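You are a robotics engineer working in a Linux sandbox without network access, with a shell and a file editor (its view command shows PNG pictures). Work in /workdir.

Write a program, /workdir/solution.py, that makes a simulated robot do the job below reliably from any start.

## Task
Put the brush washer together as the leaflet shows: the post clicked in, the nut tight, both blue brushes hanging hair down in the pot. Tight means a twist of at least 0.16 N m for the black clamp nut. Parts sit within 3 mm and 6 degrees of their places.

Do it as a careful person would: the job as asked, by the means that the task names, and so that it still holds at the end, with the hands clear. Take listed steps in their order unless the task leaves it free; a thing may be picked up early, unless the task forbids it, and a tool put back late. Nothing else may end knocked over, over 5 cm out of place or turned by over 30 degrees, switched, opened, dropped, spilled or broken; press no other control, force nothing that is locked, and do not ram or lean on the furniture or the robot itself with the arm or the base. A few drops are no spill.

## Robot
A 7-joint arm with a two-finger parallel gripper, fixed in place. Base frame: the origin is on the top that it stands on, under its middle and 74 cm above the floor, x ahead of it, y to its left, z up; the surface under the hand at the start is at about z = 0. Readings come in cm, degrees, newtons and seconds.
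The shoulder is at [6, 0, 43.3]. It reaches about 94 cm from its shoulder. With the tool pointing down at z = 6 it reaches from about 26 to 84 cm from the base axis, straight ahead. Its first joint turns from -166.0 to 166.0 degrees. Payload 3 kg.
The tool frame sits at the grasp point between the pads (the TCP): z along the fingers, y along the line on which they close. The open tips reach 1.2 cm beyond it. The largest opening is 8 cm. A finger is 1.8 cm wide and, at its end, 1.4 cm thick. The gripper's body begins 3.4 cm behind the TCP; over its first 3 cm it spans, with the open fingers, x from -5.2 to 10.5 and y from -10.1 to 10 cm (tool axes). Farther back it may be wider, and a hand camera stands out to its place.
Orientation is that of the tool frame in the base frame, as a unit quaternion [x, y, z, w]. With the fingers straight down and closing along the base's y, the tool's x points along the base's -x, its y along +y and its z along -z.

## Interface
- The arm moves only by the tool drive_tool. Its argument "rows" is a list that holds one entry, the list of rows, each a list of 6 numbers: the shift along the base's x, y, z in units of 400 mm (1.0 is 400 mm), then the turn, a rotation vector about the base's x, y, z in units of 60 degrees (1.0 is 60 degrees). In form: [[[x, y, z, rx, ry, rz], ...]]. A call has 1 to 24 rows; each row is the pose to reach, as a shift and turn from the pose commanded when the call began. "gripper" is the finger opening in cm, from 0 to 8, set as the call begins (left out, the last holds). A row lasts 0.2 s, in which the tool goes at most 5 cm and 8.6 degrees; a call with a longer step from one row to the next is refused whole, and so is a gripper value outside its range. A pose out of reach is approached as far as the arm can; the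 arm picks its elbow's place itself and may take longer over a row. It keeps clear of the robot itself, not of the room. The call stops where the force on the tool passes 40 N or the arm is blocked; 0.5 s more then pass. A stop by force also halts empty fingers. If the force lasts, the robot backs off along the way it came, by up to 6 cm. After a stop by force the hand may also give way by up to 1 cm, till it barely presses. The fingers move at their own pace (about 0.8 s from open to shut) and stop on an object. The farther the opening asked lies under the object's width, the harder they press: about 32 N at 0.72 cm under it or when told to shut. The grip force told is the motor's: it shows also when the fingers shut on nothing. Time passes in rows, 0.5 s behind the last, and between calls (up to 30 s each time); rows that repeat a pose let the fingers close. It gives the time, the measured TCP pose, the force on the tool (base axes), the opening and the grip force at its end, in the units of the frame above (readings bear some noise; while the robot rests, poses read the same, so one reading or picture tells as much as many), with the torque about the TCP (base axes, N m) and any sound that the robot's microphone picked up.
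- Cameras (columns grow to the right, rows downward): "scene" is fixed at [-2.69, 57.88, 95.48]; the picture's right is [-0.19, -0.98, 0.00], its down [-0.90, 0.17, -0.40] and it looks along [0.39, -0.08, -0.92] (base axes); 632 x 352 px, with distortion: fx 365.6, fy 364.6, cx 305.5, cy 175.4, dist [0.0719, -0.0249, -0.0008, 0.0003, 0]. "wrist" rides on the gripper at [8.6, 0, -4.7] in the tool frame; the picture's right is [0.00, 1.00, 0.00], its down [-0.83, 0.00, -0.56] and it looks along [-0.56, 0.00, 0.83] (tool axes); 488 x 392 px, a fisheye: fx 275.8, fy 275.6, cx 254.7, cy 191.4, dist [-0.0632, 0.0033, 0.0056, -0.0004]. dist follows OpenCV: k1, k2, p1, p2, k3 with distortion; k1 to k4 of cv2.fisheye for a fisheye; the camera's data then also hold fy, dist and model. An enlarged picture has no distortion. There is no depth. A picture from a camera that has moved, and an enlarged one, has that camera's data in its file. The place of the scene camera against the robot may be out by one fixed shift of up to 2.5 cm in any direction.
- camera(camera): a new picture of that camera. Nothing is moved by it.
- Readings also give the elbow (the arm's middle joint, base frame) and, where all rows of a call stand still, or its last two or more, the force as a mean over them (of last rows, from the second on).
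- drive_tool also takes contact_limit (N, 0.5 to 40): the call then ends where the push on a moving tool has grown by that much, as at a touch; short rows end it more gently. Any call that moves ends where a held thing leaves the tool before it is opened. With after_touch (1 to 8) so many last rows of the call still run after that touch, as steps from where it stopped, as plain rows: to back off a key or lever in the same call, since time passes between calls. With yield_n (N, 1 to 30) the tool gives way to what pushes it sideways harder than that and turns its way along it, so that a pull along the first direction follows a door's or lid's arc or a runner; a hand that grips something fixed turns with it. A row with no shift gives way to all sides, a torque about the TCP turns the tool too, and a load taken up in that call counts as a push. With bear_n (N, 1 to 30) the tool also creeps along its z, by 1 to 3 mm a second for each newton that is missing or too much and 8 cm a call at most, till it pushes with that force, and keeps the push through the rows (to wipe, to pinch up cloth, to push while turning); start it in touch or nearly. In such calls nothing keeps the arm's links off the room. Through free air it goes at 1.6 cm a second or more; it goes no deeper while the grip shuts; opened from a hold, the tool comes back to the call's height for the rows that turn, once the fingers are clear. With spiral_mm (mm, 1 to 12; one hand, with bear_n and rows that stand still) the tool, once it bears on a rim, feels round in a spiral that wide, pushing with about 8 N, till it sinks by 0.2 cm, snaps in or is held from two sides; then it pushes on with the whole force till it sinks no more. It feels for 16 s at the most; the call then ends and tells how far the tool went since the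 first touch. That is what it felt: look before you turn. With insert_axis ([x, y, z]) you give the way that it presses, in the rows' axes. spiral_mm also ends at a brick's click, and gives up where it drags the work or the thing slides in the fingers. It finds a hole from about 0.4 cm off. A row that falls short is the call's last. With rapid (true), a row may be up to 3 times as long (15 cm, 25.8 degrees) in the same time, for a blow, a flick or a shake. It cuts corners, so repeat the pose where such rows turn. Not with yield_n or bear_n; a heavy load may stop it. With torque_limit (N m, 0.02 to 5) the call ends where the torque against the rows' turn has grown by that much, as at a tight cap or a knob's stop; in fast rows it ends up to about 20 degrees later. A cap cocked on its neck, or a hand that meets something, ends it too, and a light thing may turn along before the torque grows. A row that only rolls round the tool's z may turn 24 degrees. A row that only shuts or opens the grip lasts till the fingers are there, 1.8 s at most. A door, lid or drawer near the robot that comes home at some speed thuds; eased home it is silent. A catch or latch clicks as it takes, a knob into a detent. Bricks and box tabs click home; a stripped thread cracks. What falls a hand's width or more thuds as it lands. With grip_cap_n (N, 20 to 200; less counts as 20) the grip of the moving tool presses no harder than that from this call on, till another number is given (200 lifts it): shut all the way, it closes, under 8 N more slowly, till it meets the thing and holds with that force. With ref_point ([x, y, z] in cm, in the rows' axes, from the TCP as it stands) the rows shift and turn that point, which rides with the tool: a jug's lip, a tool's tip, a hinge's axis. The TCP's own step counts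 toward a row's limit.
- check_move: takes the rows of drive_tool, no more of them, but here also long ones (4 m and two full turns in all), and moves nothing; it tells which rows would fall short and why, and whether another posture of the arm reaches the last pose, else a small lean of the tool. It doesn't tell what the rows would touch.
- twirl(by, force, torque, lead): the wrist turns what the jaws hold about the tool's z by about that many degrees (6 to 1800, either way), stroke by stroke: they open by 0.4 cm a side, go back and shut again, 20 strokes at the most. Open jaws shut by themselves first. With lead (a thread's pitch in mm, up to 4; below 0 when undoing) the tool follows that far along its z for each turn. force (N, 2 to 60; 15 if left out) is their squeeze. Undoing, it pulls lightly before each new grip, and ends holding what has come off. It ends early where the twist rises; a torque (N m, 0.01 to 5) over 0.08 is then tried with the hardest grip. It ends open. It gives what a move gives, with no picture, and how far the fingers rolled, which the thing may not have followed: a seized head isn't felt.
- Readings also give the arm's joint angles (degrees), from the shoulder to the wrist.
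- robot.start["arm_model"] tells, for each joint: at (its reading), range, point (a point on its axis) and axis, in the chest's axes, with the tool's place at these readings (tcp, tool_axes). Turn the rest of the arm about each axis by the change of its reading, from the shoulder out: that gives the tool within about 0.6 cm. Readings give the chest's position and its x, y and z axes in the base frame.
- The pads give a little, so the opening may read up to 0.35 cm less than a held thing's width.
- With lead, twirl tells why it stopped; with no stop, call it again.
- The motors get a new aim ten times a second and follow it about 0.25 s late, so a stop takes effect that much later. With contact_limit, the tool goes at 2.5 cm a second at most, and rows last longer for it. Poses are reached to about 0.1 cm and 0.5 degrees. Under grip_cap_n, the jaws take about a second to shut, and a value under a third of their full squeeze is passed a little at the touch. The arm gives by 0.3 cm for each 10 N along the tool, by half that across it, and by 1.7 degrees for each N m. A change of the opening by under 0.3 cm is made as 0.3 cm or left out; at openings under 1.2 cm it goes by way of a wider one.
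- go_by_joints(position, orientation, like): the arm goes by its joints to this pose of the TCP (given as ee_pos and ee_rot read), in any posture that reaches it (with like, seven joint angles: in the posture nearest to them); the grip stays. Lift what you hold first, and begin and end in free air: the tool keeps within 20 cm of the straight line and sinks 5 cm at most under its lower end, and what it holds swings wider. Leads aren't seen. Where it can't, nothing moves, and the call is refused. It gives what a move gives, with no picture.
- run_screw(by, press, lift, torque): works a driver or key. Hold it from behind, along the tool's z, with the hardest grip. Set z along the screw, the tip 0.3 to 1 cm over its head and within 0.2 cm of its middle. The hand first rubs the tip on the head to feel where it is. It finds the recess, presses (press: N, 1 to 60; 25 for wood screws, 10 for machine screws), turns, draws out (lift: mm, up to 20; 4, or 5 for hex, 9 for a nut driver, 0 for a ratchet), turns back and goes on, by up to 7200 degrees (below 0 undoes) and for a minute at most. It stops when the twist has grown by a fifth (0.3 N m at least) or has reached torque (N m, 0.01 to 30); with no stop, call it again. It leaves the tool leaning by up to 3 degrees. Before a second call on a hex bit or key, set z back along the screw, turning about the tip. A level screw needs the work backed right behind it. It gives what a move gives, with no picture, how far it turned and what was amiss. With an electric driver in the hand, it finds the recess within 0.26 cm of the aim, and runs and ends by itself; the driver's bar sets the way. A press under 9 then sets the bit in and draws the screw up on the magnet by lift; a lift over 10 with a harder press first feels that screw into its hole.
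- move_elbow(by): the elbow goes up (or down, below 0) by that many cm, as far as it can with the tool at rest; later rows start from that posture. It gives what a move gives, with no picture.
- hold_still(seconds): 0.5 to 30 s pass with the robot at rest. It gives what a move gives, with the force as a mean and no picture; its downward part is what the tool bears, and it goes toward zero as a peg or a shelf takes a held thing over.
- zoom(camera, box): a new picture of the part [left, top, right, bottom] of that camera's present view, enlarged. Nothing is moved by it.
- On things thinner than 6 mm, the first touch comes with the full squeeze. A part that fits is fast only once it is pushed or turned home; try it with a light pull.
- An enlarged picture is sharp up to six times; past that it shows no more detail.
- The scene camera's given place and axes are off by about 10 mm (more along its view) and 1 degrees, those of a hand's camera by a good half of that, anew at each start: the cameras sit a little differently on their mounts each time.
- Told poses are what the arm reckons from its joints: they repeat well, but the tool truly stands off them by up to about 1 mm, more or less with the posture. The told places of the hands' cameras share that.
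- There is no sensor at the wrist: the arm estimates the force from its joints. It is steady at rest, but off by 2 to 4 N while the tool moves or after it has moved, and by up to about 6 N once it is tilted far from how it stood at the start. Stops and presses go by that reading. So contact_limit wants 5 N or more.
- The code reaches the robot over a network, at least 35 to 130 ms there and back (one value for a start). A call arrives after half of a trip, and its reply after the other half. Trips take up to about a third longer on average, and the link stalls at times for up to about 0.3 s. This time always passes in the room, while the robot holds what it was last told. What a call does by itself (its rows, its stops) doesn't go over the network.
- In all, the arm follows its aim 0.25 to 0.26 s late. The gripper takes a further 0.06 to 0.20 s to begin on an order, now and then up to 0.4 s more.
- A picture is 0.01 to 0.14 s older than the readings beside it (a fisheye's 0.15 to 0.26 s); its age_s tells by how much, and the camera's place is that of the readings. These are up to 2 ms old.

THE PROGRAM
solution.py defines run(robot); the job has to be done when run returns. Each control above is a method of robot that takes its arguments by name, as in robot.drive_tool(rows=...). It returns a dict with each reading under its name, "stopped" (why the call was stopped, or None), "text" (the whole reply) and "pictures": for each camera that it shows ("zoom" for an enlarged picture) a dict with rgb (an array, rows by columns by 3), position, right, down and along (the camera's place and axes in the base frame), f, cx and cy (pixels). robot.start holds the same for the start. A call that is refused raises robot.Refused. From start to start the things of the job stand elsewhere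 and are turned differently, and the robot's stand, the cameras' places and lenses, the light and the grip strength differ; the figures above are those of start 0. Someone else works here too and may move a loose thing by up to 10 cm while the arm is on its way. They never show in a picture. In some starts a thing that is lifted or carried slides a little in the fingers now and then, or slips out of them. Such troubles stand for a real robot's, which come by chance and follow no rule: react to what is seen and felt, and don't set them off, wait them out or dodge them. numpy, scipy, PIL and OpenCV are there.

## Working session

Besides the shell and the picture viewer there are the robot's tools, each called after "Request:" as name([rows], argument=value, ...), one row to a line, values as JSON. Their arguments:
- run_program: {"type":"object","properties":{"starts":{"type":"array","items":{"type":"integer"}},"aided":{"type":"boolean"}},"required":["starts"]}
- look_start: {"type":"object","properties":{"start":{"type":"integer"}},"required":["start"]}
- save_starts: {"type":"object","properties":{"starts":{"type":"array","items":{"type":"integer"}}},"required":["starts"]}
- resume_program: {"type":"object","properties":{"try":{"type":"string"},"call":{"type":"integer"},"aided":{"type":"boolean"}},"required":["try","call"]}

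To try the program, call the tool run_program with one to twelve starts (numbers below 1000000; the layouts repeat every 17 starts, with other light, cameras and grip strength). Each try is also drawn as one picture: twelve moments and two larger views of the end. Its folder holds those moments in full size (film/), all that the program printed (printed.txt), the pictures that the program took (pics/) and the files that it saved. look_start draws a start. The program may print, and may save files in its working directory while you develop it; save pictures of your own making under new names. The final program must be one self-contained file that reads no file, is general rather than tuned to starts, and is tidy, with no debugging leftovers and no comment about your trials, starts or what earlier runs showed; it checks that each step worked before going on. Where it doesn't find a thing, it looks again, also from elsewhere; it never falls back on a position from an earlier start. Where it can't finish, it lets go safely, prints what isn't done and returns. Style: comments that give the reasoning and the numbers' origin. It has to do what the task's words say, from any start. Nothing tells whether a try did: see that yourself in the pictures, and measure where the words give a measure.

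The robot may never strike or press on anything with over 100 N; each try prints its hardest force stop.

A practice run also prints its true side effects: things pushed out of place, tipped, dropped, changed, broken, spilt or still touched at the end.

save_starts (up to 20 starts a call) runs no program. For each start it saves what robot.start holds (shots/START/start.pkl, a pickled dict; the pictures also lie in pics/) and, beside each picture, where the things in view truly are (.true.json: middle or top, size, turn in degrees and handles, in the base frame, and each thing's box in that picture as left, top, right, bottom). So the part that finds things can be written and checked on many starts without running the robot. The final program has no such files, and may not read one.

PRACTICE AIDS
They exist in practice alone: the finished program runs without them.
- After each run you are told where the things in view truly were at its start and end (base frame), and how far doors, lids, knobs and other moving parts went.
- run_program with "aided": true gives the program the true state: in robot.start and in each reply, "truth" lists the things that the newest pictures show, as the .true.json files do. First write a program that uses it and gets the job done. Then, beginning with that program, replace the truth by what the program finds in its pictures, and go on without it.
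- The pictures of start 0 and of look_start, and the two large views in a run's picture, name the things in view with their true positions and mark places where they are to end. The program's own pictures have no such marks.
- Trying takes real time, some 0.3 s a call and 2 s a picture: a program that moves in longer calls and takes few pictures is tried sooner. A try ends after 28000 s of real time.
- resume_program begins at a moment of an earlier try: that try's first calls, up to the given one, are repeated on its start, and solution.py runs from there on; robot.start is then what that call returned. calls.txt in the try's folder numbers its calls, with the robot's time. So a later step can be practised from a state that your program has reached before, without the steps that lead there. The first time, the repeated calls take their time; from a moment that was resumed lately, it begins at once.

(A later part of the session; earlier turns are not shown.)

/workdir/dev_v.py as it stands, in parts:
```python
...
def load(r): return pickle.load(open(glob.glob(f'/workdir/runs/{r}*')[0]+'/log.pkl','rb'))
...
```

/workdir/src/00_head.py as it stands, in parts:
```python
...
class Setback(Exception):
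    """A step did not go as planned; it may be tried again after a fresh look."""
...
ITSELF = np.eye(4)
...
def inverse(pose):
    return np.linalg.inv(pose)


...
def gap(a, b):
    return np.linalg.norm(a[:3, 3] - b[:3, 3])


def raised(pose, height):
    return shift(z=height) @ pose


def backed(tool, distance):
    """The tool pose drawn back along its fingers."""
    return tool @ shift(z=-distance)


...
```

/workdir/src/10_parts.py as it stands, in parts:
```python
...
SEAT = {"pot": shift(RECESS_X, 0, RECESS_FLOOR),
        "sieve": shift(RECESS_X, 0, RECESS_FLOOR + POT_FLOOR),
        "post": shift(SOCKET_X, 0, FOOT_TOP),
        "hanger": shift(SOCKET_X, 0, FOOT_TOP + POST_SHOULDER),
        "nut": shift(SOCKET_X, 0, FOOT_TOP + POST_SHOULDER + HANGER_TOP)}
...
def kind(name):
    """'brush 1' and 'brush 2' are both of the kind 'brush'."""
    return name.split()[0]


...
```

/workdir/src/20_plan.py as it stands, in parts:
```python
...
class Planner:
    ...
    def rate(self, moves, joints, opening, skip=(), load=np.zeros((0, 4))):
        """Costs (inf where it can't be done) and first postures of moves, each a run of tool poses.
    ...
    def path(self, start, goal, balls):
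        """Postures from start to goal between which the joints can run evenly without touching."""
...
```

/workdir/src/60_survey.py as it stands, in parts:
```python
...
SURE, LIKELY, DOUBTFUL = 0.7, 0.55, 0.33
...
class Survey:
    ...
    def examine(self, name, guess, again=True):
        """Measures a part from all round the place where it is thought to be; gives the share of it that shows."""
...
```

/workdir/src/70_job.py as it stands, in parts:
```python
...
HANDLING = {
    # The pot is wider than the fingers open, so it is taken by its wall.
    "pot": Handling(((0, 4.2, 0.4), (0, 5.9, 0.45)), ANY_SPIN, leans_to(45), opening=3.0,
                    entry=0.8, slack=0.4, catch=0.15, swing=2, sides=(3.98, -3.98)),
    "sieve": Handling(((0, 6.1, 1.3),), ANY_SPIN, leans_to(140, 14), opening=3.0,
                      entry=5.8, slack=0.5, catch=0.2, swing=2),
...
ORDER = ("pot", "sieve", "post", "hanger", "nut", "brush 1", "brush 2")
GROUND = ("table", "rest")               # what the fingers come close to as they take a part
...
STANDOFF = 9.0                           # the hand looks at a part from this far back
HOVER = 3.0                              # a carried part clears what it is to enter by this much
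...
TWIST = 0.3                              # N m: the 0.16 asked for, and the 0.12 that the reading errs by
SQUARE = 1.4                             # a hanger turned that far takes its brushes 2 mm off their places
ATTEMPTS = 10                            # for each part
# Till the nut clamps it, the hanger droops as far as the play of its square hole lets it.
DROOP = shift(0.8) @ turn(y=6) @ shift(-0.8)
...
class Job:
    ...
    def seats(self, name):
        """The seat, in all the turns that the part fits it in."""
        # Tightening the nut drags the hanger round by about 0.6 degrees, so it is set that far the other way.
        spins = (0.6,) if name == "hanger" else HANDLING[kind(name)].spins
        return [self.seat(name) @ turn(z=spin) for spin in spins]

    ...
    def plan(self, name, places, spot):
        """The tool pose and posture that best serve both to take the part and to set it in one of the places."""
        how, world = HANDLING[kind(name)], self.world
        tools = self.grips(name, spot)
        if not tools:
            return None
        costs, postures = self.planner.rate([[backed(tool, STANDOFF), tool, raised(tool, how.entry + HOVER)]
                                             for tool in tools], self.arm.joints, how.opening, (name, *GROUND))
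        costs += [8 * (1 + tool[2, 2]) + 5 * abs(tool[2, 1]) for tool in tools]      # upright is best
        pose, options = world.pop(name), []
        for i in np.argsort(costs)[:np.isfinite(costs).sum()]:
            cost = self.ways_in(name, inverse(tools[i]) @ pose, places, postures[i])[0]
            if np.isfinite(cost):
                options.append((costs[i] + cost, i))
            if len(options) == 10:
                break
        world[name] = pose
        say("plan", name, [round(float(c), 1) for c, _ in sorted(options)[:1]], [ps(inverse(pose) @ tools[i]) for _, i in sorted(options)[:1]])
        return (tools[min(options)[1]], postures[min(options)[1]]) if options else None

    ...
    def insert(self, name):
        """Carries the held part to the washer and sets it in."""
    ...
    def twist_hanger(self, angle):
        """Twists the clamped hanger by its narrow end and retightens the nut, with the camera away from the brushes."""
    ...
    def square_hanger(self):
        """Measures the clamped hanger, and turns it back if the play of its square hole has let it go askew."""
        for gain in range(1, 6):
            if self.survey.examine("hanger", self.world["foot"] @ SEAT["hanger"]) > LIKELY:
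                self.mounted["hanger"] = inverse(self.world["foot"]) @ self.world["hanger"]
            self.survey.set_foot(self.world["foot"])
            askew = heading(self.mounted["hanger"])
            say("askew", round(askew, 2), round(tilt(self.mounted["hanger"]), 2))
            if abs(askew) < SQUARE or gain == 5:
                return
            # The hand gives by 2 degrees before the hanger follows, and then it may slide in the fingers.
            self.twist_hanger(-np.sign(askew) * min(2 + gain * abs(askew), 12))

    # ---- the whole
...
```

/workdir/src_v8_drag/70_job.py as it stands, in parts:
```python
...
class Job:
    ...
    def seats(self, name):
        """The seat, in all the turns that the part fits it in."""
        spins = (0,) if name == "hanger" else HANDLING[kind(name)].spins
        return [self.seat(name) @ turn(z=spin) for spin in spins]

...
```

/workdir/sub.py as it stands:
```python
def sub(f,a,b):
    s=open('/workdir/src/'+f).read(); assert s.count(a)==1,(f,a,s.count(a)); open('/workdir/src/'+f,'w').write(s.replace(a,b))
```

```bash
cd /workdir && python - <<'EOF'
from sub import sub
sub('70_job.py','''        # Tightening the nut drags the hanger round by about 0.6 degrees, so it is set that far the other way.
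        spins = (0.6,) if name == "hanger" else HANDLING[kind(name)].spins
''','''        spins = (0,) if name == "hanger" else HANDLING[kind(name)].spins
''')
sub('70_job.py','''SQUARE = 1.4                             # a hanger turned that far takes its brushes 2 mm off their places
''','''SQUARE = 2.0                             # a hanger turned further takes its brushes 3 mm off their places
''')
sub('70_job.py','''        for gain in range(1, 6):
            if self.survey.examine("hanger", self.world["foot"] @ SEAT["hanger"]) > LIKELY:
''','''        for twists_left in range(4, -1, -1):
            if self.survey.examine("hanger", self.world["foot"] @ self.mounted["hanger"]) > LIKELY:
''')
sub('70_job.py','''            if abs(askew) < SQUARE or gain == 5:
                return
            # The hand gives by 2 degrees before the hanger follows, and then it may slide in the fingers.
            self.twist_hanger(-np.sign(askew) * min(2 + gain * abs(askew), 12))
''','''            if abs(askew) < SQUARE or not twists_left:
                return
            # It slides in the fingers, and follows the hand by a quarter at the most.
            self.twist_hanger(-15 * np.sign(askew))
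''')
sub('70_job.py','''        costs, postures = self.planner.rate([[backed(tool, STANDOFF), tool, raised(tool, how.entry + HOVER)]
                                             for tool in tools], self.arm.joints, how.opening, (name, *GROUND))
''','''        # Round the knob of a sieve that stands in the pot, the fingers have room in the pot's mouth.
        skip = (name, *GROUND) + ("pot",) * bool(name == "sieve" and gap(world[name], world["pot"]) < 4)
        costs, postures = self.planner.rate([[backed(tool, STANDOFF), tool, raised(tool, how.entry + HOVER)]
                                             for tool in tools], self.arm.joints, how.opening, skip)
''')
EOF
cat > tmp/p4.py <<'EOF'
import sys; sys.path.insert(0,'.')
from dev_v import *
import dev_v; dev_v.say=lambda *a:None
st=pickle.load(open('shots/7/start.pkl','rb'))
class Rb: start=st; Refused=Exception
seen=set()
for r in sorted(glob.glob('runs/02[67]_*')+glob.glob('runs/032_*')):
    n=int(r.split('start')[1])
    if n%17 in seen or n==502: continue
    seen.add(n%17); d=pickle.load(open(r+'/log.pkl','rb')); out=[]
    for i,name in enumerate(ORDER):
        job=Job(Rb); w=job.world; w.table=d['table']; w.update({k:v for k,v in d['world'].items() if k not in ORDER[i:]})
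        job.mounted.update({k:inverse(w['foot'])@w[k] for k in ORDER[:i]})
        seat=job.seat(name); w[name]=w['foot']@seat@(DROOP if name=='hanger' else ITSELF)
        out.append(name+':'+str(int(job.plan(name,w['foot']@job.seats(name),HANDLING[kind(name)].spots[0]) is not None)))
    calls=[]
    job.arm.grip=lambda *a:None
    def tr(*a): raise Setback('ok')
    job.arm.travel=tr
    try: job.twist_hanger(15); t='NO'
    except Setback: t='ok'
    print(n,n%17,*out,'twist',t)
EOF
python tmp/p4.py
```

```text
200 13 pot:1 sieve:1 post:1 hanger:1 nut:1 brush 1:1 brush 2:1 twist ok
201 14 pot:1 sieve:1 post:1 hanger:1 nut:1 brush 1:1 brush 2:1 twist ok
202 15 pot:1 sieve:1 post:1 hanger:1 nut:1 brush 1:1 brush 2:1 twist ok
203 16 pot:1 sieve:1 post:1 hanger:1 nut:1 brush 1:1 brush 2:1 twist ok
204 0 pot:1 sieve:1 post:1 hanger:1 nut:1 brush 1:1 brush 2:1 twist ok
205 1 pot:1 sieve:1 post:1 hanger:1 nut:1 brush 1:1 brush 2:1 twist ok
206 2 pot:1 sieve:1 post:1 hanger:1 nut:1 brush 1:1 brush 2:1 twist ok
207 3 pot:1 sieve:1 post:1 hanger:1 nut:1 brush 1:1 brush 2:1 twist ok
208 4 pot:1 sieve:1 post:1 hanger:1 nut:1 brush 1:1 brush 2:1 twist ok
209 5 pot:1 sieve:1 post:1 hanger:1 nut:1 brush 1:1 brush 2:1 twist ok
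210 6 pot:1 sieve:1 post:1 hanger:1 nut:1 brush 1:1 brush 2:1 twist ok
211 7 pot:1 sieve:1 post:1 hanger:1 nut:1 brush 1:1 brush 2:1 twist ok
212 8 pot:1 sieve:1 post:1 hanger:1 nut:1 brush 1:1 brush 2:1 twist ok
213 9 pot:1 sieve:1 post:1 hanger:1 nut:1 brush 1:1 brush 2:1 twist ok
214 10 pot:1 sieve:1 post:1 hanger:1 nut:1 brush 1:1 brush 2:1 twist ok
215 11 pot:1 sieve:1 post:1 hanger:1 nut:1 brush 1:1 brush 2:1 twist ok
216 12 pot:1 sieve:1 post:1 hanger:1 nut:1 brush 1:1 brush 2:1 twist ok
```

```bash
cd /workdir && ls && wc -l src/*.py && cat mk.sh mkfinal.sh && cat src/70_job.py
```

```text
calls.py
dev_base.py
dev_collect.py
dev_kin.py
dev_log.py
dev_run_drop.py
dev_run_job.py
dev_run_survey.py
dev_run_twist.py
dev_util.py
dev_v.py
endcheck.py
ev.py
exp.py
exp_base.py
m1.py
m2.py
m3.py
meas.py
mk.sh
mkfinal.sh
mont.py
moved.py
pics
pp.py
runs
says.py
score.py
shots
show.py
solution.py
src
src_v1
src_v2
src_v3
src_v4
src_v5
src_v6
src_v7
src_v8_drag
start0
sub.py
tmp
vm.py
vv.py
   104 src/00_head.py
   226 src/10_parts.py
   184 src/20_plan.py
   107 src/30_arm.py
   188 src/40_see.py
   170 src/45_find.py
    93 src/50_eye.py
   283 src/60_survey.py
   581 src/70_job.py
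  1936 total
cd /workdir; cat src/*.py dev_log.py ${1:-dev_run_job.py} > solution.py; python -m pyflakes solution.py 2>/dev/null | head; python -c "import ast;ast.parse(open('/workdir/solution.py').read())"
cd /workdir; cat src/*.py | grep -v '^ *say(' > solution.py; python -c "import ast;ast.parse(open('/workdir/solution.py').read())"; awk 'length>120{print FILENAME": "FNR": "length}' solution.py; grep -n 'say(\|ps(' solution.py | grep -v 'grips(\|slips('; wc -l solution.py
# ---------------------------------------------------------------- handling the parts

class Handling(NamedTuple):
    """How a kind of part is gripped and set in."""
    # Where the TCP goes (x and z in the part's frame), and the width that the fingers read there.
    # The first spot serves to mount the part, the others only to move it to a handier place.
    spots: tuple
    spins: tuple                         # turns of the hand about the part's axis that grip it alike
    leans: tuple                         # and its leans about the closing line; large ones serve a fallen part
    opening: float                       # of the fingers, before and after the grip
    entry: float                         # how far above its seat it first meets the other parts
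    slack: float                         # how far above its seat it may come to a stop once it is in
    catch: float                         # how far beside its seat it still finds its way in
    swing: float                         # how far it is apt to swing in the fingers between two looks
    sides: tuple = (0.0,)                # how far beside the spot the fingers close


def leans_to(most, step=15):
    return tuple(range(-most, most + 1, step))


HANDLING = {
    # The pot is wider than the fingers open, so it is taken by its wall.
    "pot": Handling(((0, 4.2, 0.4), (0, 5.9, 0.45)), ANY_SPIN, leans_to(45), opening=3.0,
                    entry=0.8, slack=0.4, catch=0.15, swing=2, sides=(3.98, -3.98)),
    "sieve": Handling(((0, 6.1, 1.3),), ANY_SPIN, leans_to(140, 14), opening=3.0,
                      entry=5.8, slack=0.5, catch=0.2, swing=2),
    "post": Handling(((0, 9.25, 1.6), (0, 5.0, 1.6), (0, 1.0, 1.6)), (0, 90, 180, 270), leans_to(135), opening=4.0,
                     entry=1.4, slack=0.6, catch=0.2, swing=2),
    # The hanger's sides are parallel at its wide end only, far from its centre of weight.
    "hanger": Handling(((7.95, 1.0, 6.35), (4.0, 1.0, 5.55), (0.2, 1.0, 3.7)), (0, 180), leans_to(30, 10),
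                       opening=WIDE_OPEN, entry=2.0, slack=0.4, catch=0.1, swing=8),
    # The nut slides over the stud's end till its thread bears, about 0.7 above its seat.
    "nut": Handling(((0, 1.55, 2.7), (0, 0.6, 2.7)), ANY_SPIN, leans_to(180), opening=5.0,
                    entry=1.1, slack=0.92, catch=0.11, swing=1),
    # A brush is taken across its collar; the hand then lies nearly level when the brush hangs.
    "brush": Handling(((0, 1.6, 1.25), (0, 4.5, 0.65), (0, -2.5, 0.65), (0, 7.4, 0.4)), tuple(range(0, 360, 15)),
                      (75, 82, 90, 105, -65, -75, -90, -105), opening=3.0, entry=8.5, slack=0.8, catch=0.2, swing=4),
}
ORDER = ("pot", "sieve", "post", "hanger", "nut", "brush 1", "brush 2")
GROUND = ("table", "rest")               # what the fingers come close to as they take a part
FITTINGS = ("foot", "pot", "sieve", "post", "hanger", "block")       # and what it meets as it is set in
STANDOFF = 9.0                           # the hand looks at a part from this far back
HOVER = 3.0                              # a carried part clears what it is to enter by this much
TOUCH = 7.0                              # a touch, clear of the 4 N that the force errs by in motion
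TWIST = 0.3                              # N m: the 0.16 asked for, and the 0.12 that the reading errs by
SQUARE = 2.0                             # a hanger turned further takes its brushes 3 mm off their places
ATTEMPTS = 10                            # for each part
# Till the nut clamps it, the hanger droops as far as the play of its square hole lets it.
DROOP = shift(0.8) @ turn(y=6) @ shift(-0.8)
# Spots on a honeycomb, from the middle outwards; each point between them is within 1 of one.
PROBES = sorted(((1.5 * (a + b / 2), 1.3 * b) for a in range(-2, 3) for b in range(-2, 3) if abs(a + b) < 3),
                key=lambda spot: np.hypot(*spot))


class Job:
    def __init__(self, robot):
        self.robot, self.world = robot, World()
        self.planner = Planner(robot.start, self.world)
        self.arm = Arm(robot, self.planner)
        self.eye = Eye(robot, self.arm)
        self.survey = Survey(self.arm, self.eye, self.world)
        self.mounted = self.survey.mounted
        self.set_in = set()              # the parts that the hand has set in their seats, and fastened if need be
        self.missing = {}                # where each part that is being looked for was last known to be
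        self.failed = Counter()          # how often the hand has gone for each spot since its last good grip
        self.origin = None               # where the held part was taken from
        self.width = 0.0                 # what the fingers should read on it
        self.bias = ITSELF               # what the pictures err by on the held part, in the tool frame
        self.shown = 0.0                 # the share of its edges that showed when it was gripped
        self.hold_seen = True            # whether the last picture showed how it lies in the fingers

    # ---- planning

    def seat(self, name):
        """The part's place in the foot's frame."""
        if kind(name) != "brush":
            return SEAT[name]
        holes = [self.mounted["hanger"] @ shift(x, y, HANGER_TOP) for x, y in HOLES]
        holes = [at for at in holes if all(gap(at, other) > 2 for other in self.mounted.values())]
        # The hole farther from the robot is filled first, while no other brush stands in the way.
        return max(holes, key=lambda at: gap(self.world["foot"] @ at, shift(*self.planner.shoulder)))

    def seats(self, name):
        """The seat, in all the turns that the part fits it in."""
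        spins = (0,) if name == "hanger" else HANDLING[kind(name)].spins
        return [self.seat(name) @ turn(z=spin) for spin in spins]

    def free_spot(self, name):
        """A spot of the table with room for the part, between the places where things first stood."""
        ground = self.survey.ground
        spots = np.array([a + (b - a) * part for a in ground for b in ground for part in (0.25, 0.5)])
        room = self.world.distance(spots, ("table", name))
        # The arm is most at ease about 50 cm from its shoulder.
        ease = np.minimum(room, 14) - 0.3 * np.abs(np.linalg.norm((spots - self.planner.shoulder)[:, :2], axis=1) - 50)
        return shift(*spots[ease.argmax()])

    def grips(self, name, spot):
        """The tool poses that would grip the part at that spot, from above and clear of what it lies on."""
        how, world, pose = HANDLING[kind(name)], self.world, self.world[name]
        tips = [(x, y, FINGER_REACH) for x in (-FINGER_HALF, FINGER_HALF) for y in (-spot[2] / 2, spot[2] / 2)]
        tools = [pose @ shift(spot[0], 0, spot[1]) @ turn(z=spin) @ shift(y=side) @ fingers_down(0, lean)
                 for spin in how.spins for side in how.sides for lean in how.leans]
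        # Only a brush that hangs in the washer is taken with the hand level.
        flattest = 0.3 if kind(name) == "brush" and tilt(pose) < 30 else -0.6
        tools = [tool for tool in tools if tool[2, 2] < flattest and abs(tool[2, 1]) < 0.3]
        # The fingertips stay 0.15 above the table, the floor of the brushes' rest, the foot and the block.
        floor = world.table + REST_FLOOR * (kind(name) == "brush" and pose[2, 3] > world.table + 1.2)
        rises = [0.15 - min(ends[:, 2].min() - floor, world.distance(ends, world.keys() - {"foot", "block"}).min())
                 for tool in tools for ends in [carry(tool, tips)]]
        return [raised(tool, max(rise, 0)) for tool, rise in zip(tools, rises) if rise < FINGER_REACH]

    def ways_in(self, name, hold, places, joints):
        """Rates the hand's moves above each of the places, down to it and back from it.

        Gives the cost, index and first posture of the best."""
        how, goals = HANDLING[kind(name)], places @ inverse(hold)
        # The fingers have to open sideways.
        level = np.flatnonzero(np.abs(goals[:, 2, 1]) < np.abs(goals[:, 2, 1]).min() + 0.1)
        ways = [[raised(goal, how.entry + HOVER), goal, backed(goal, STANDOFF)] for goal in goals[level]]
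        costs, postures = self.planner.rate(ways, joints, how.opening, GROUND + FITTINGS, load_of({name: hold}))
        return costs.min(), level[costs.argmin()], postures[costs.argmin()]

    def plan(self, name, places, spot):
        """The tool pose and posture that best serve both to take the part and to set it in one of the places."""
        how, world = HANDLING[kind(name)], self.world
        tools = self.grips(name, spot)
        if not tools:
            return None
        # Round the knob of a sieve that stands in the pot, the fingers have room in the pot's mouth.
        skip = (name, *GROUND) + ("pot",) * bool(name == "sieve" and gap(world[name], world["pot"]) < 4)
        costs, postures = self.planner.rate([[backed(tool, STANDOFF), tool, raised(tool, how.entry + HOVER)]
                                             for tool in tools], self.arm.joints, how.opening, skip)
        costs += [8 * (1 + tool[2, 2]) + 5 * abs(tool[2, 1]) for tool in tools]      # upright is best
        pose, options = world.pop(name), []
        for i in np.argsort(costs)[:np.isfinite(costs).sum()]:
            cost = self.ways_in(name, inverse(tools[i]) @ pose, places, postures[i])[0]
            if np.isfinite(cost):
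                options.append((costs[i] + cost, i))
            if len(options) == 10:
                break
        world[name] = pose
        say("plan", name, [round(float(c), 1) for c, _ in sorted(options)[:1]], [ps(inverse(pose) @ tools[i]) for _, i in sorted(options)[:1]])
        return (tools[min(options)[1]], postures[min(options)[1]]) if options else None

    # ---- watching

    def sight(self, name):
        """Measures a part from the standoff; gives what it was measured by, and the pictures."""
        world, expected = self.world, self.world[name]
        # The bright steel of the post hardly shows against the table; the block that it stands in does.
        in_block = name == "post" and "block" in world and gap(expected, raised(world["block"], BLOCK_TOP)) < 0.8
        parts = {"block": shift(z=-BLOCK_TOP), name: ITSELF} if in_block else {name: ITSELF}
        views = self.eye.closer(self.eye.look(), parts, expected, world.but(*parts))
        pose, share = self.survey.follow(parts, expected, views)
        say("sight", name, round(share, 2), ps(inverse(expected) @ pose))
        if share < DOUBTFUL:
            raise Setback(f"the {name} is not where it was")
        world.update({part: pose @ at for part, at in parts.items()})
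        if gap(pose, expected) > 2 or pose[:3, 0] @ expected[:3, 0] < 0.98:
            raise Setback(f"the {name} has moved")
        return parts, views

    def hold_in(self, view):
        """The held part as it should show, in the tool frame, and the sharpest picture of it."""
        parts = {name: self.bias @ hold for name, hold in self.arm.held.items()}
        return parts, self.eye.closer(view, parts, view.tool, self.world.but())[-1:]

    def learn_bias(self, view):
        """Before the gripped part is lifted, whatever else the picture shows of it is the picture's error."""
        self.bias = ITSELF
        parts, views = self.hold_in(view)
        pose, self.shown = measure(views, parts, view.tool, (0.1, 0.1, 0.1, 0.5, 0.7, 0.7), self.world.but(),
                                   view.tool, 0.2)
        self.bias = inverse(view.tool) @ pose
        say("bias", round(self.shown, 2), ps(self.bias))

    def check_hold(self, view):
        """Corrects the held part's pose if it has moved in the fingers by more than the pictures err."""
        (name, hold), = self.arm.held.items()
        (parts, views), tool, swing = self.hold_in(view), view.tool, HANDLING[kind(name)].swing
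        # The fingers let it slide downwards and swing about their closing line.  A part that lay
        # on its side is turned over in the air, so that it may have slid another way before.
        frame = tool @ turn(y=np.degrees(np.arctan2(-tool[2, 0], -tool[2, 2])))
        sideways, swing = ((0, -0.35, 0.35), max(swing, 4)) if tilt(self.origin) > 45 else ((0,), swing)
        points = load_of({name: ITSELF})[:, :3]
        # It is still between them: its top, or the nut's widest line, hasn't passed their tips.
        farthest = carry(tool @ hold, points)[:, 2].max() - tool[2, 3] + FINGER_REACH
        farthest = min(farthest, 1.0) if name == "nut" else farthest
        rivals = nudges(x=sideways, z=np.arange(0, max(farthest, 0.4), 0.35),
                        about_y=np.arange(-(swing // 4), swing // 4 + 1) * 4)
        pose, share = measure(views, parts, tool, (0.02 + 0.4 * max(sideways), 0.03, 0.2, 0.4, swing / 3, 0.4),
                              self.world.but(), frame, 0.2, rivals, enough=max(0.9 * self.shown, LIKELY - 0.1))
        seen = inverse(self.bias) @ inverse(tool) @ pose @ parts[name]
        say("hold", name, round(self.shown, 2), round(share, 2), self.arm.width, ps(seen @ inverse(hold)))
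        moved = np.linalg.norm(carry(seen, points) - carry(hold, points), axis=1).max()
        # In its true pose it shows 0.8 or more of what it did at first, in a wrong one about half.
        self.hold_seen = share > 0.65 * self.shown
        if moved > 0.15 and self.hold_seen and share > DOUBTFUL:
            say("slip", name, ps(seen @ inverse(hold)))
            self.arm.held[name] = seen

    def well_gripped(self):
        """False if the fingers are on a thinner or thicker piece than was meant, or the part has swung far."""
        return abs(self.arm.width - self.width) < 0.25 and self.hold_seen

    def observe(self):
        """Checks the hold and, if enough of it is in sight, the washer's place."""
        world, view, foot = self.world, self.eye.look(), self.world["foot"]
        self.check_hold(view)
< truncated lines 269-346 >
... lean far enough to turn the flat nut over.
            on_block = name == "nut" and "block" in self.world
            free = raised(self.world["block"], BLOCK_TOP) if on_block else self.free_spot(name)
            for resting, spot in itertools.product(rests(name), spots):
                places = [free @ turn(z=yaw) @ resting @ turn(z=spin)
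                          for yaw in ANY_SPIN for spin in (how.spins if tilt(resting) > 1 else (0,))]
                if plan := self.plan(name, places, spot):
                    self.take(name, spot, *plan)
                    self.set_aside(name, places)
                    break
            else:
                break
        raise Setback(f"the {name} can't be gripped where it is")

    # ---- setting down

    def way_to(self, name, places):
        """Which of the places the held part is best brought to, and the hand's pose and posture above it."""
        hold = self.arm.held[name]
        cost, choice, posture = self.ways_in(name, hold, places, self.arm.joints)
        if np.isinf(cost):
            raise Setback(f"the {name} can't be brought to its place as it is held")
        return choice, raised(places[choice] @ inverse(hold), HANDLING[kind(name)].entry + HOVER), posture

    def vantage(self, above, posture):
        """If the hand and its load would hide the washer there: a pose and posture near by that show it."""
        if self.survey.washer_in_sight(above) > IN_SIGHT + 3:
            return []
        tools = [shift(*carry(turn(z=azimuth), (out, 0, up))) @ above
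                 for azimuth in ANY_SPIN for out in (7, 13) for up in (-7, 0, 6)]
        costs, postures = self.planner.rate([[tool] for tool in tools], posture, self.arm.width,
                                            load=self.arm.load + (0, 0, 0, 2))
        for i in np.flatnonzero(np.isfinite(costs)):
            seen = self.survey.washer_in_sight(tools[i])
            costs[i] += 0.1 * gap(tools[i], above) - 0.15 * min(seen, 50) if seen > IN_SIGHT + 3 else np.inf
        say("vantage", round(costs.min(), 1), (tools[costs.argmin()] - above)[:3, 3].round(), self.survey.washer_in_sight(tools[costs.argmin()]))
        return [(tools[costs.argmin()], postures[costs.argmin()])] if np.isfinite(costs.min()) else []

    def settle(self, name, place):
        """Sets the held part down from above the place, which is a function since the washer may shift.

        Where it meets a rim it is lifted and tried beside: rubbing round would drag the washer along."""
        how, arm = HANDLING[kind(name)], self.arm

        def goal(height, x=0.0, y=0.0):
            return shift(x * how.catch, y * how.catch, height) @ place() @ inverse(arm.held[name])

        # It stops once on the way, since a part that has slid in the fingers comes down sooner.
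        arm.line(goal(how.entry + 1.2), 1.0, rest=1, contact_limit=2 * TOUCH)
        self.observe()
        # Steering from where the hand truly stands takes out what the arm falls short by.
        arm.aim = arm.pose
        for probe in PROBES:
            arm.line(goal(how.entry + 0.3, *probe), 1.0, rest=1, contact_limit=2 * TOUCH)
            if name == "hanger":
                # It swings up in the fingers before a touch is felt, so its square hole has to catch by itself.
                if arm.line(goal(1.1, *probe), 0.15, contact_limit=TOUCH):
                    arm.wobble(goal(0.35, *probe), 0.17)
                    say("wobble", arm.reply["stopped"], arm.force)
            touched = not arm.line(goal(-0.2 if name == "hanger" else -0.6, *probe), 0.15, contact_limit=TOUCH)
            say("lower", touched, round(arm.pose[2, 3] - goal(0)[2, 3], 2), ps(inverse(goal(0)) @ arm.pose), arm.force)
            # The long parts may give way in the fingers, so the hand's height alone proves nothing for them.
            if how.swing > 2:
                self.observe()
            if self.is_in(name, place(), 0.8):
                return
            rise = goal(how.entry + 0.3)[2, 3] - arm.pose[2, 3]
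            if not touched or rise < 0 or name == "hanger":
                break
            arm.line(raised(arm.pose, rise), 0.5)
            self.check_hold(self.eye.look())
        raise Setback(f"the {name} did not go into its place")

    def insert(self, name):
        """Carries the held part to the washer and sets it in."""
        arm, world, seats = self.arm, self.world, self.seats(name)
        self.lift(name)
        choice, above, posture = self.way_to(name, world["foot"] @ seats)
        for stop in self.vantage(above, posture) + [(above, posture)]:
            if self.well_gripped():
                arm.travel(*stop)
                self.observe()
        if not self.well_gripped():
            raise Setback(f"the {name} has slid out of its grip")
        self.settle(name, lambda: world["foot"] @ seats[choice])

    def set_aside(self, name, places):
        """Puts the held part down in one of the places."""
        self.lift(name)
        choice, above, posture = self.way_to(name, places)
        self.arm.travel(above, posture)
        self.check_hold(self.eye.look())
        self.settle(name, lambda: places[choice])
        self.let_go(name)
        self.world[name] = places[choice]

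    def put_back(self, name):
        """Returns the held part to where it was taken from or, failing that, lowers it onto a free spot."""
        arm = self.arm
        if self.hold_seen:
            with suppress(Setback):
                self.set_aside(name, [self.origin])
        if arm.held:
            with suppress(Setback):
                self.lift(name)
                # High enough for the longest part, however it hangs.
                above, slant = raised(self.free_spot(name), 18), shift(*-arm.pose[:3, 3]) @ arm.pose
                arm.go([above @ turn(z=yaw) @ slant for yaw in ANY_SPIN])
        if arm.held:
            arm.line(raised(arm.aim, self.world.table - arm.aim[2, 3]), 0.4, contact_limit=TOUCH)
            self.let_go(name)

    def let_go(self, name):
        """Opens the fingers and, if they are close to anything, draws them straight back."""
        arm = self.arm
        self.world.update(arm.carried)
        arm.held = {}
        arm.grip(max(arm.opening, HANDLING[kind(name)].opening))
        if self.planner.room(arm.pose[None], finger_balls(arm.width))[0] < HOVER:
            arm.line(backed(arm.aim, STANDOFF), 1.5)

    # ---- fastening

    def press_home(self):
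        """Presses the post down ever harder, till it clicks."""
        arm = self.arm
        touch, resting = arm.aim, arm.force[2]
        # The arm gives by 0.3 cm for each 10 N, and the click takes 25 N at the most.
        for depth in np.arange(0.3, 2.6, 0.15):
            if "snap" in arm.heard or arm.force[2] - resting > 30 or not arm.line(raised(touch, -depth), 0.1, rest=2):
                break
        say("press", arm.heard.strip(), arm.force, round(depth, 2))
        arm.line(raised(arm.aim, arm.pose[2, 3] - arm.aim[2, 3]), 0.2)
        if "snap" not in arm.heard:
            raise Setback("the post did not click in")

    def tighten(self):
        """Screws down the nut that sits on the stud, with the hand upright."""
        arm, how = self.arm, HANDLING["nut"]
        spot = how.spots[0][1] * UP
        upright = shift(*carry(arm.pose @ arm.held.pop("nut"), spot)) @ fingers_down(heading(arm.pose))
        if tilt(inverse(upright) @ arm.pose) > 2 or gap(upright, arm.pose) > 0.2:
            arm.grip(how.opening)
            arm.line(upright, 0.5, rest=1)
        seated = carry(self.world["foot"] @ SEAT["nut"], spot)[2]
        # It has six turns to go, and one call of the twirl makes at least two.
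        rolled = 0
        for _ in range(6):
            reply = arm.note(self.robot.twirl(by=1800, force=15, torque=TWIST, lead=10 * PITCH))
            arm.aim = arm.pose
            say("twirl", reply["fingers rolled"], reply["stopped"], round(arm.pose[2, 3] - seated, 2), ps(inverse(upright) @ arm.pose))
            if reply["stopped"] and "twist" not in reply["stopped"]:
                raise Setback(f"the nut could not be turned ({reply['stopped']})")
            # A twist that rises sooner than that is believed only if a fresh try gets no further.
            rolled += reply["fingers rolled"]
            if reply["stopped"] and (rolled > 5 * 360 or reply["fingers rolled"] < 15):
                return
            # Over many strokes the hand lags behind the nut, and would lose its hold on it.
            arm.line(raised(arm.pose, seated + 0.3 - arm.pose[2, 3]), 0.3, contact_limit=TOUCH)
        raise Setback("the nut did not come tight")

    def twist_hanger(self, angle):
        """Twists the clamped hanger by its narrow end and retightens the nut, with the camera away from the brushes."""
        arm, stroke = self.arm, 24
        on_hanger = self.world["hanger"] @ shift(z=HANGER_TOP + 0.2) @ fingers_down(180)
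        on_nut = raised(on_hanger, HANDLING["nut"].spots[0][1] - 0.2) @ turn(z=-stroke / 2)
        above, twisted = raised(on_hanger, STANDOFF), on_hanger @ turn(z=-angle)
        costs, postures = self.planner.rate([[above, on_hanger, twisted, on_nut, on_nut @ turn(z=stroke)]],
                                            arm.joints, WIDE_OPEN)
        if np.isinf(costs[0]):
            return
        arm.grip(WIDE_OPEN)
        arm.travel(above, postures[0])
        if arm.line(on_hanger, 0.5, rest=1, contact_limit=TOUCH):
            arm.grip(0)
            arm.line(twisted, rest=2)
            arm.grip(HANDLING["nut"].opening)
            arm.line(on_nut, 0.5, rest=1)
            # With a light squeeze the fingers would slide round a nut that is nearly tight.
            arm.note(self.robot.twirl(by=stroke, force=40, torque=TWIST))
            say("snug", arm.reply["fingers rolled"], arm.reply["stopped"], arm.reply["moment"])
            arm.aim = arm.pose
        arm.line(raised(arm.aim, STANDOFF), 1.5)

    def square_hanger(self):
        """Measures the clamped hanger, and turns it back if the play of its square hole has let it go askew."""
        for twists_left in range(4, -1, -1):
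            if self.survey.examine("hanger", self.world["foot"] @ self.mounted["hanger"]) > LIKELY:
                self.mounted["hanger"] = inverse(self.world["foot"]) @ self.world["hanger"]
            self.survey.set_foot(self.world["foot"])
            askew = heading(self.mounted["hanger"])
            say("askew", round(askew, 2), round(tilt(self.mounted["hanger"]), 2))
            if abs(askew) < SQUARE or not twists_left:
                return
            # It slides in the fingers, and follows the hand by a quarter at the most.
            self.twist_hanger(-15 * np.sign(askew))

    # ---- the whole

    def assemble(self, name):
        """Brings the part from wherever it is to its seat, fastens it and lets it go."""
        # Even a part that falls straight into its seat is taken again and set down properly.
        self.set_in.discard(name)
        if not self.arm.held:
            self.fetch(name)
        # A post or nut that is in already may be fast there, and is not pulled at.
        if name not in ("post", "nut") or not self.is_in(name, self.world["foot"] @ self.seat(name), 0.5):
            self.insert(name)
        if name == "post":
            self.press_home()
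        if name == "nut":
            self.tighten()
        self.set_in.add(name)
        self.let_go(name)

    def confirm(self, name):
        """Counts the part as mounted if it is seen, from all round, to sit in its seat."""
        seat = self.seat(name) @ (DROOP if name == "hanger" else ITSELF)
        if self.survey.examine(name, self.world["foot"] @ seat) < DOUBTFUL or not self.sits(name):
            raise Setback(f"the {name} does not sit as it should")
        # A tight nut draws the hanger level.
        if name == "nut":
            self.mounted["hanger"] = SEAT["hanger"]
            self.square_hanger()
            if tilt(self.mounted["hanger"]) > 3:
                self.set_in.discard(name)
                raise Setback("the nut does not clamp the hanger")
        self.mounted[name] = inverse(self.world["foot"]) @ self.world[name]
        self.survey.set_foot(self.world["foot"])

    def recover(self, name, attempt):
        """A part in the hand is tried twice more and then put back.  With the hand empty, it is looked for anew."""
        if self.arm.held and (attempt % 3 == 0 or not self.well_gripped()):
            self.put_back(name)
        if not self.arm.held:
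            last = self.missing.setdefault(name, self.world.get(name, self.arm.pose))
            self.let_go(name)
            self.survey.locate(name, last, self.seat(name))
            del self.missing[name]

    def mount(self, name, attempt):
        if attempt:
            self.recover(name, attempt)
        if not (attempt and name in self.world and self.sits(name)):
            self.assemble(name)
        if kind(name) == "brush":
            self.square_hanger()
        self.confirm(name)
        # A brush that hung there before may have been jolted out.
        for other in [other for other in self.mounted if other != name and kind(other) == kind(name)]:
            del self.mounted[other]
            self.confirm(other)

    def carry_out(self):
        """Works through the steps, each as often as it needs, till all are done or one has no attempts left."""
        attempts = Counter()
        while todo := ["table"] * (not self.survey.ground) + [name for name in ORDER if name not in self.mounted]:
            step = todo[0]
            if attempts[step] == ATTEMPTS:
                return
            say("==", step, attempts[step])
            try:
                if step == "table":
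                    self.survey.begin()
                else:
                    self.mount(step, attempts[step])
            except Setback as setback:
                print(f"Setback: {setback}.")
                say("setback", setback)
            attempts[step] += 1

    def withdraw(self):
        """Puts down whatever is still held, and takes the hand well clear."""
        arm, anyway = self.arm, suppress(Setback, self.robot.Refused)
        for name in list(arm.held):
            with anyway:
                self.put_back(name)
        with anyway:
            arm.go([self.survey.high_up(min(self.survey.azimuth(arm.pose) + offset, LEFTMOST))
                    for offset in (0, 30, -30)])


def run(robot):
    job = Job(robot)
    try:
        job.carry_out()
    except robot.Refused as refusal:
        print(f"The robot refused a call: {refusal}")
    finally:
        job.withdraw()
    left = [f"the {name} is not mounted" for name in ORDER if name not in job.mounted]
    if abs(heading(job.mounted.get("hanger", ITSELF))) > SQUARE:
        left.append("the hanger stands askew")
    print(f"Not done: {', '.join(left)}." if left else "The brush washer is put together.")
```

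```bash
cd /workdir && cat dev_run_drop.py; echo ------; cat dev_run_twist.py; echo -----; cat endcheck.py; echo ----; head -30 tmp/e033.txt
```

```text
_run=run; _ji=Job.__init__
def _j(s,robot): _ji(s,robot); robot.job=s
Job.__init__=_j
def run(robot):
    robot=Tap(robot); t0=time.process_time()
    try: _run(robot)
    except Exception as e: say(traceback.format_exc()); print(repr(e))
    say('cpu',round(time.process_time()-t0)); dump(robot.job.eye,robot.job.world)
DROP=["nut"]; SEED=7
------
_as=Job.assemble; _n=[0]
def _assemble(self,name):
    _as(self,name)
    k=int(self.robot.start['ee_pos'][0]*100)%4
    if name==('brush 1','brush 2')[k%2] and not _n[0]:
        _n[0]=1; sign=(1,-1)[k//2]
        for _ in range(2): self.twist_hanger(sign*12)
        say('TWISTED',name,sign)
Job.assemble=_assemble
_run=run; _ji=Job.__init__
def _j(s,robot): _ji(s,robot); robot.job=s
Job.__init__=_j
def run(robot):
    robot=Tap(robot); t0=time.process_time()
    try: _run(robot)
    except Exception as e: say(traceback.format_exc()); print(repr(e))
    say('cpu',round(time.process_time()-t0)); dump(robot.job.eye,robot.job.world)
-----
# endcheck.py FILE: errors of the true end state, from lines "start foot(x y yaw) pot(x y z) sieve hanger(x y z yaw) b1 b2 post(x y z yaw) nut"
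import sys, numpy as np
for line in open(sys.argv[1]):
    v=line.split()
    if not v: continue
    s=v[0]; v=np.array(v[1:],float)
    f,yaw=v[:2],np.radians(v[2]); R=np.array([[np.cos(yaw),np.sin(yaw)],[-np.sin(yaw),np.cos(yaw)]])
    loc=lambda p:np.r_[R@(p[:2]-f),p[2]]
    pot,sv,hg,hy,b1,b2,po,py,nut=v[3:6],v[6:9],v[9:12],v[12],v[13:16],v[16:19],v[19:22],v[22],v[23:26]
    e=lambda p,q:np.linalg.norm(loc(p)-q)
    dy=(hy-v[2]+180)%360-180
    H=np.radians(hy); RH=np.array([[np.cos(H),np.sin(H)],[-np.sin(H),np.cos(H)]])
    bf=[min(e(b,(2.51,y,12.8)) for y in(-2,2)) for b in(b1,b2)]
    bh=[min(np.linalg.norm(RH@(b[:2]-hg[:2])-(3.95,y)) for y in(-2,2)) for b in(b1,b2)]
    print(s,'pot %.2f sieve %.2f post %.2f/%d hanger %.2f/%d nut %.2f | brush vs foot %.2f %.2f  vs hanger %.2f %.2f'%(e(pot,(2.5,0,4)),e(sv,(2.5,0,4.9)),e(po,(-5.49,0,7.1)),(py-v[2]+45)%90-45,e(hg,(-1.44,0,12.3)),dy,e(nut,(-5.49,0,13.5)),*bf,*bh))
----
600 48.2 22.2 -141  46.3 20.6 4.0  46.4 20.6 4.9  49.6 22.8 12.3 -137  48.1 18.7 12.8  45.4 21.5 12.8  52.5 25.6 7.1 -141  52.5 25.6 13.5
601 21.0 46.1 45  22.6 47.9 4.0  22.8 47.9 4.9  20.0 45.0 12.3 44  21.3 49.2 12.8  24.1 46.3 12.8  17.1 42.2 7.1 135  17.1 42.2 13.5
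602 71.3 16.4 -82  71.7 13.8 4.0  71.7 13.9 4.9  71.1 17.8 12.3 -83  69.7 13.7 12.8  73.6 14.1 12.8  70.6 21.8 7.1 8  70.6 21.8 13.5
603 29.3 51.1 -166  26.9 50.6 4.0  26.9 50.5 4.9  30.7 51.5 12.3 -166  27.4 48.7 12.8  26.5 52.5 12.8  34.6 52.5 7.1 -76  34.6 52.5 13.5
604 49.2 23.9 -7  51.8 23.6 4.0  51.6 23.7 4.9  47.8 24.1 12.3 -7  51.9 25.5 12.8  51.5 21.7 12.8  43.8 24.6 7.1 -7  43.8 24.6 13.5
605 20.4 47.3 162  18.0 48.1 4.0  18.0 48.1 4.9  21.8 46.9 12.3 161  18.7 49.9 12.8  17.4 46.2 12.8  25.6 45.6 7.1 -108  25.6 45.6 13.5
606 52.1 17.9 82  52.5 20.4 4.0  52.5 20.5 4.9  51.9 16.4 12.3 81  54.5 20.0 12.8  50.5 20.6 12.8  51.3 12.4 7.1 172  51.3 12.4 13.5
608 13.7 49.8 94  13.5 52.3 4.0  13.5 52.3 4.9  13.9 48.3 12.3 93  15.7 52.4 12.8  11.7 52.2 12.8  14.1 44.3 7.1 -86  14.1 44.3 13.5
609 46.8 -25.2 -159  44.6 -26.1 4.0  44.5 -26.2 4.9  48.2 -24.7 12.3 -160  45.3 -27.9 12.8  43.8 -24.2 12.8  52.0 -23.3 7.1 111  52.0 -23.3 13.5
611 55.5 22.2 97  55.3 24.6 4.0  55.3 24.6 4.9  55.8 20.7 12.3 95  53.5 24.5 12.8  57.4 24.7 12.8  56.1 16.7 7.1 6  56.1 16.7 13.5
```

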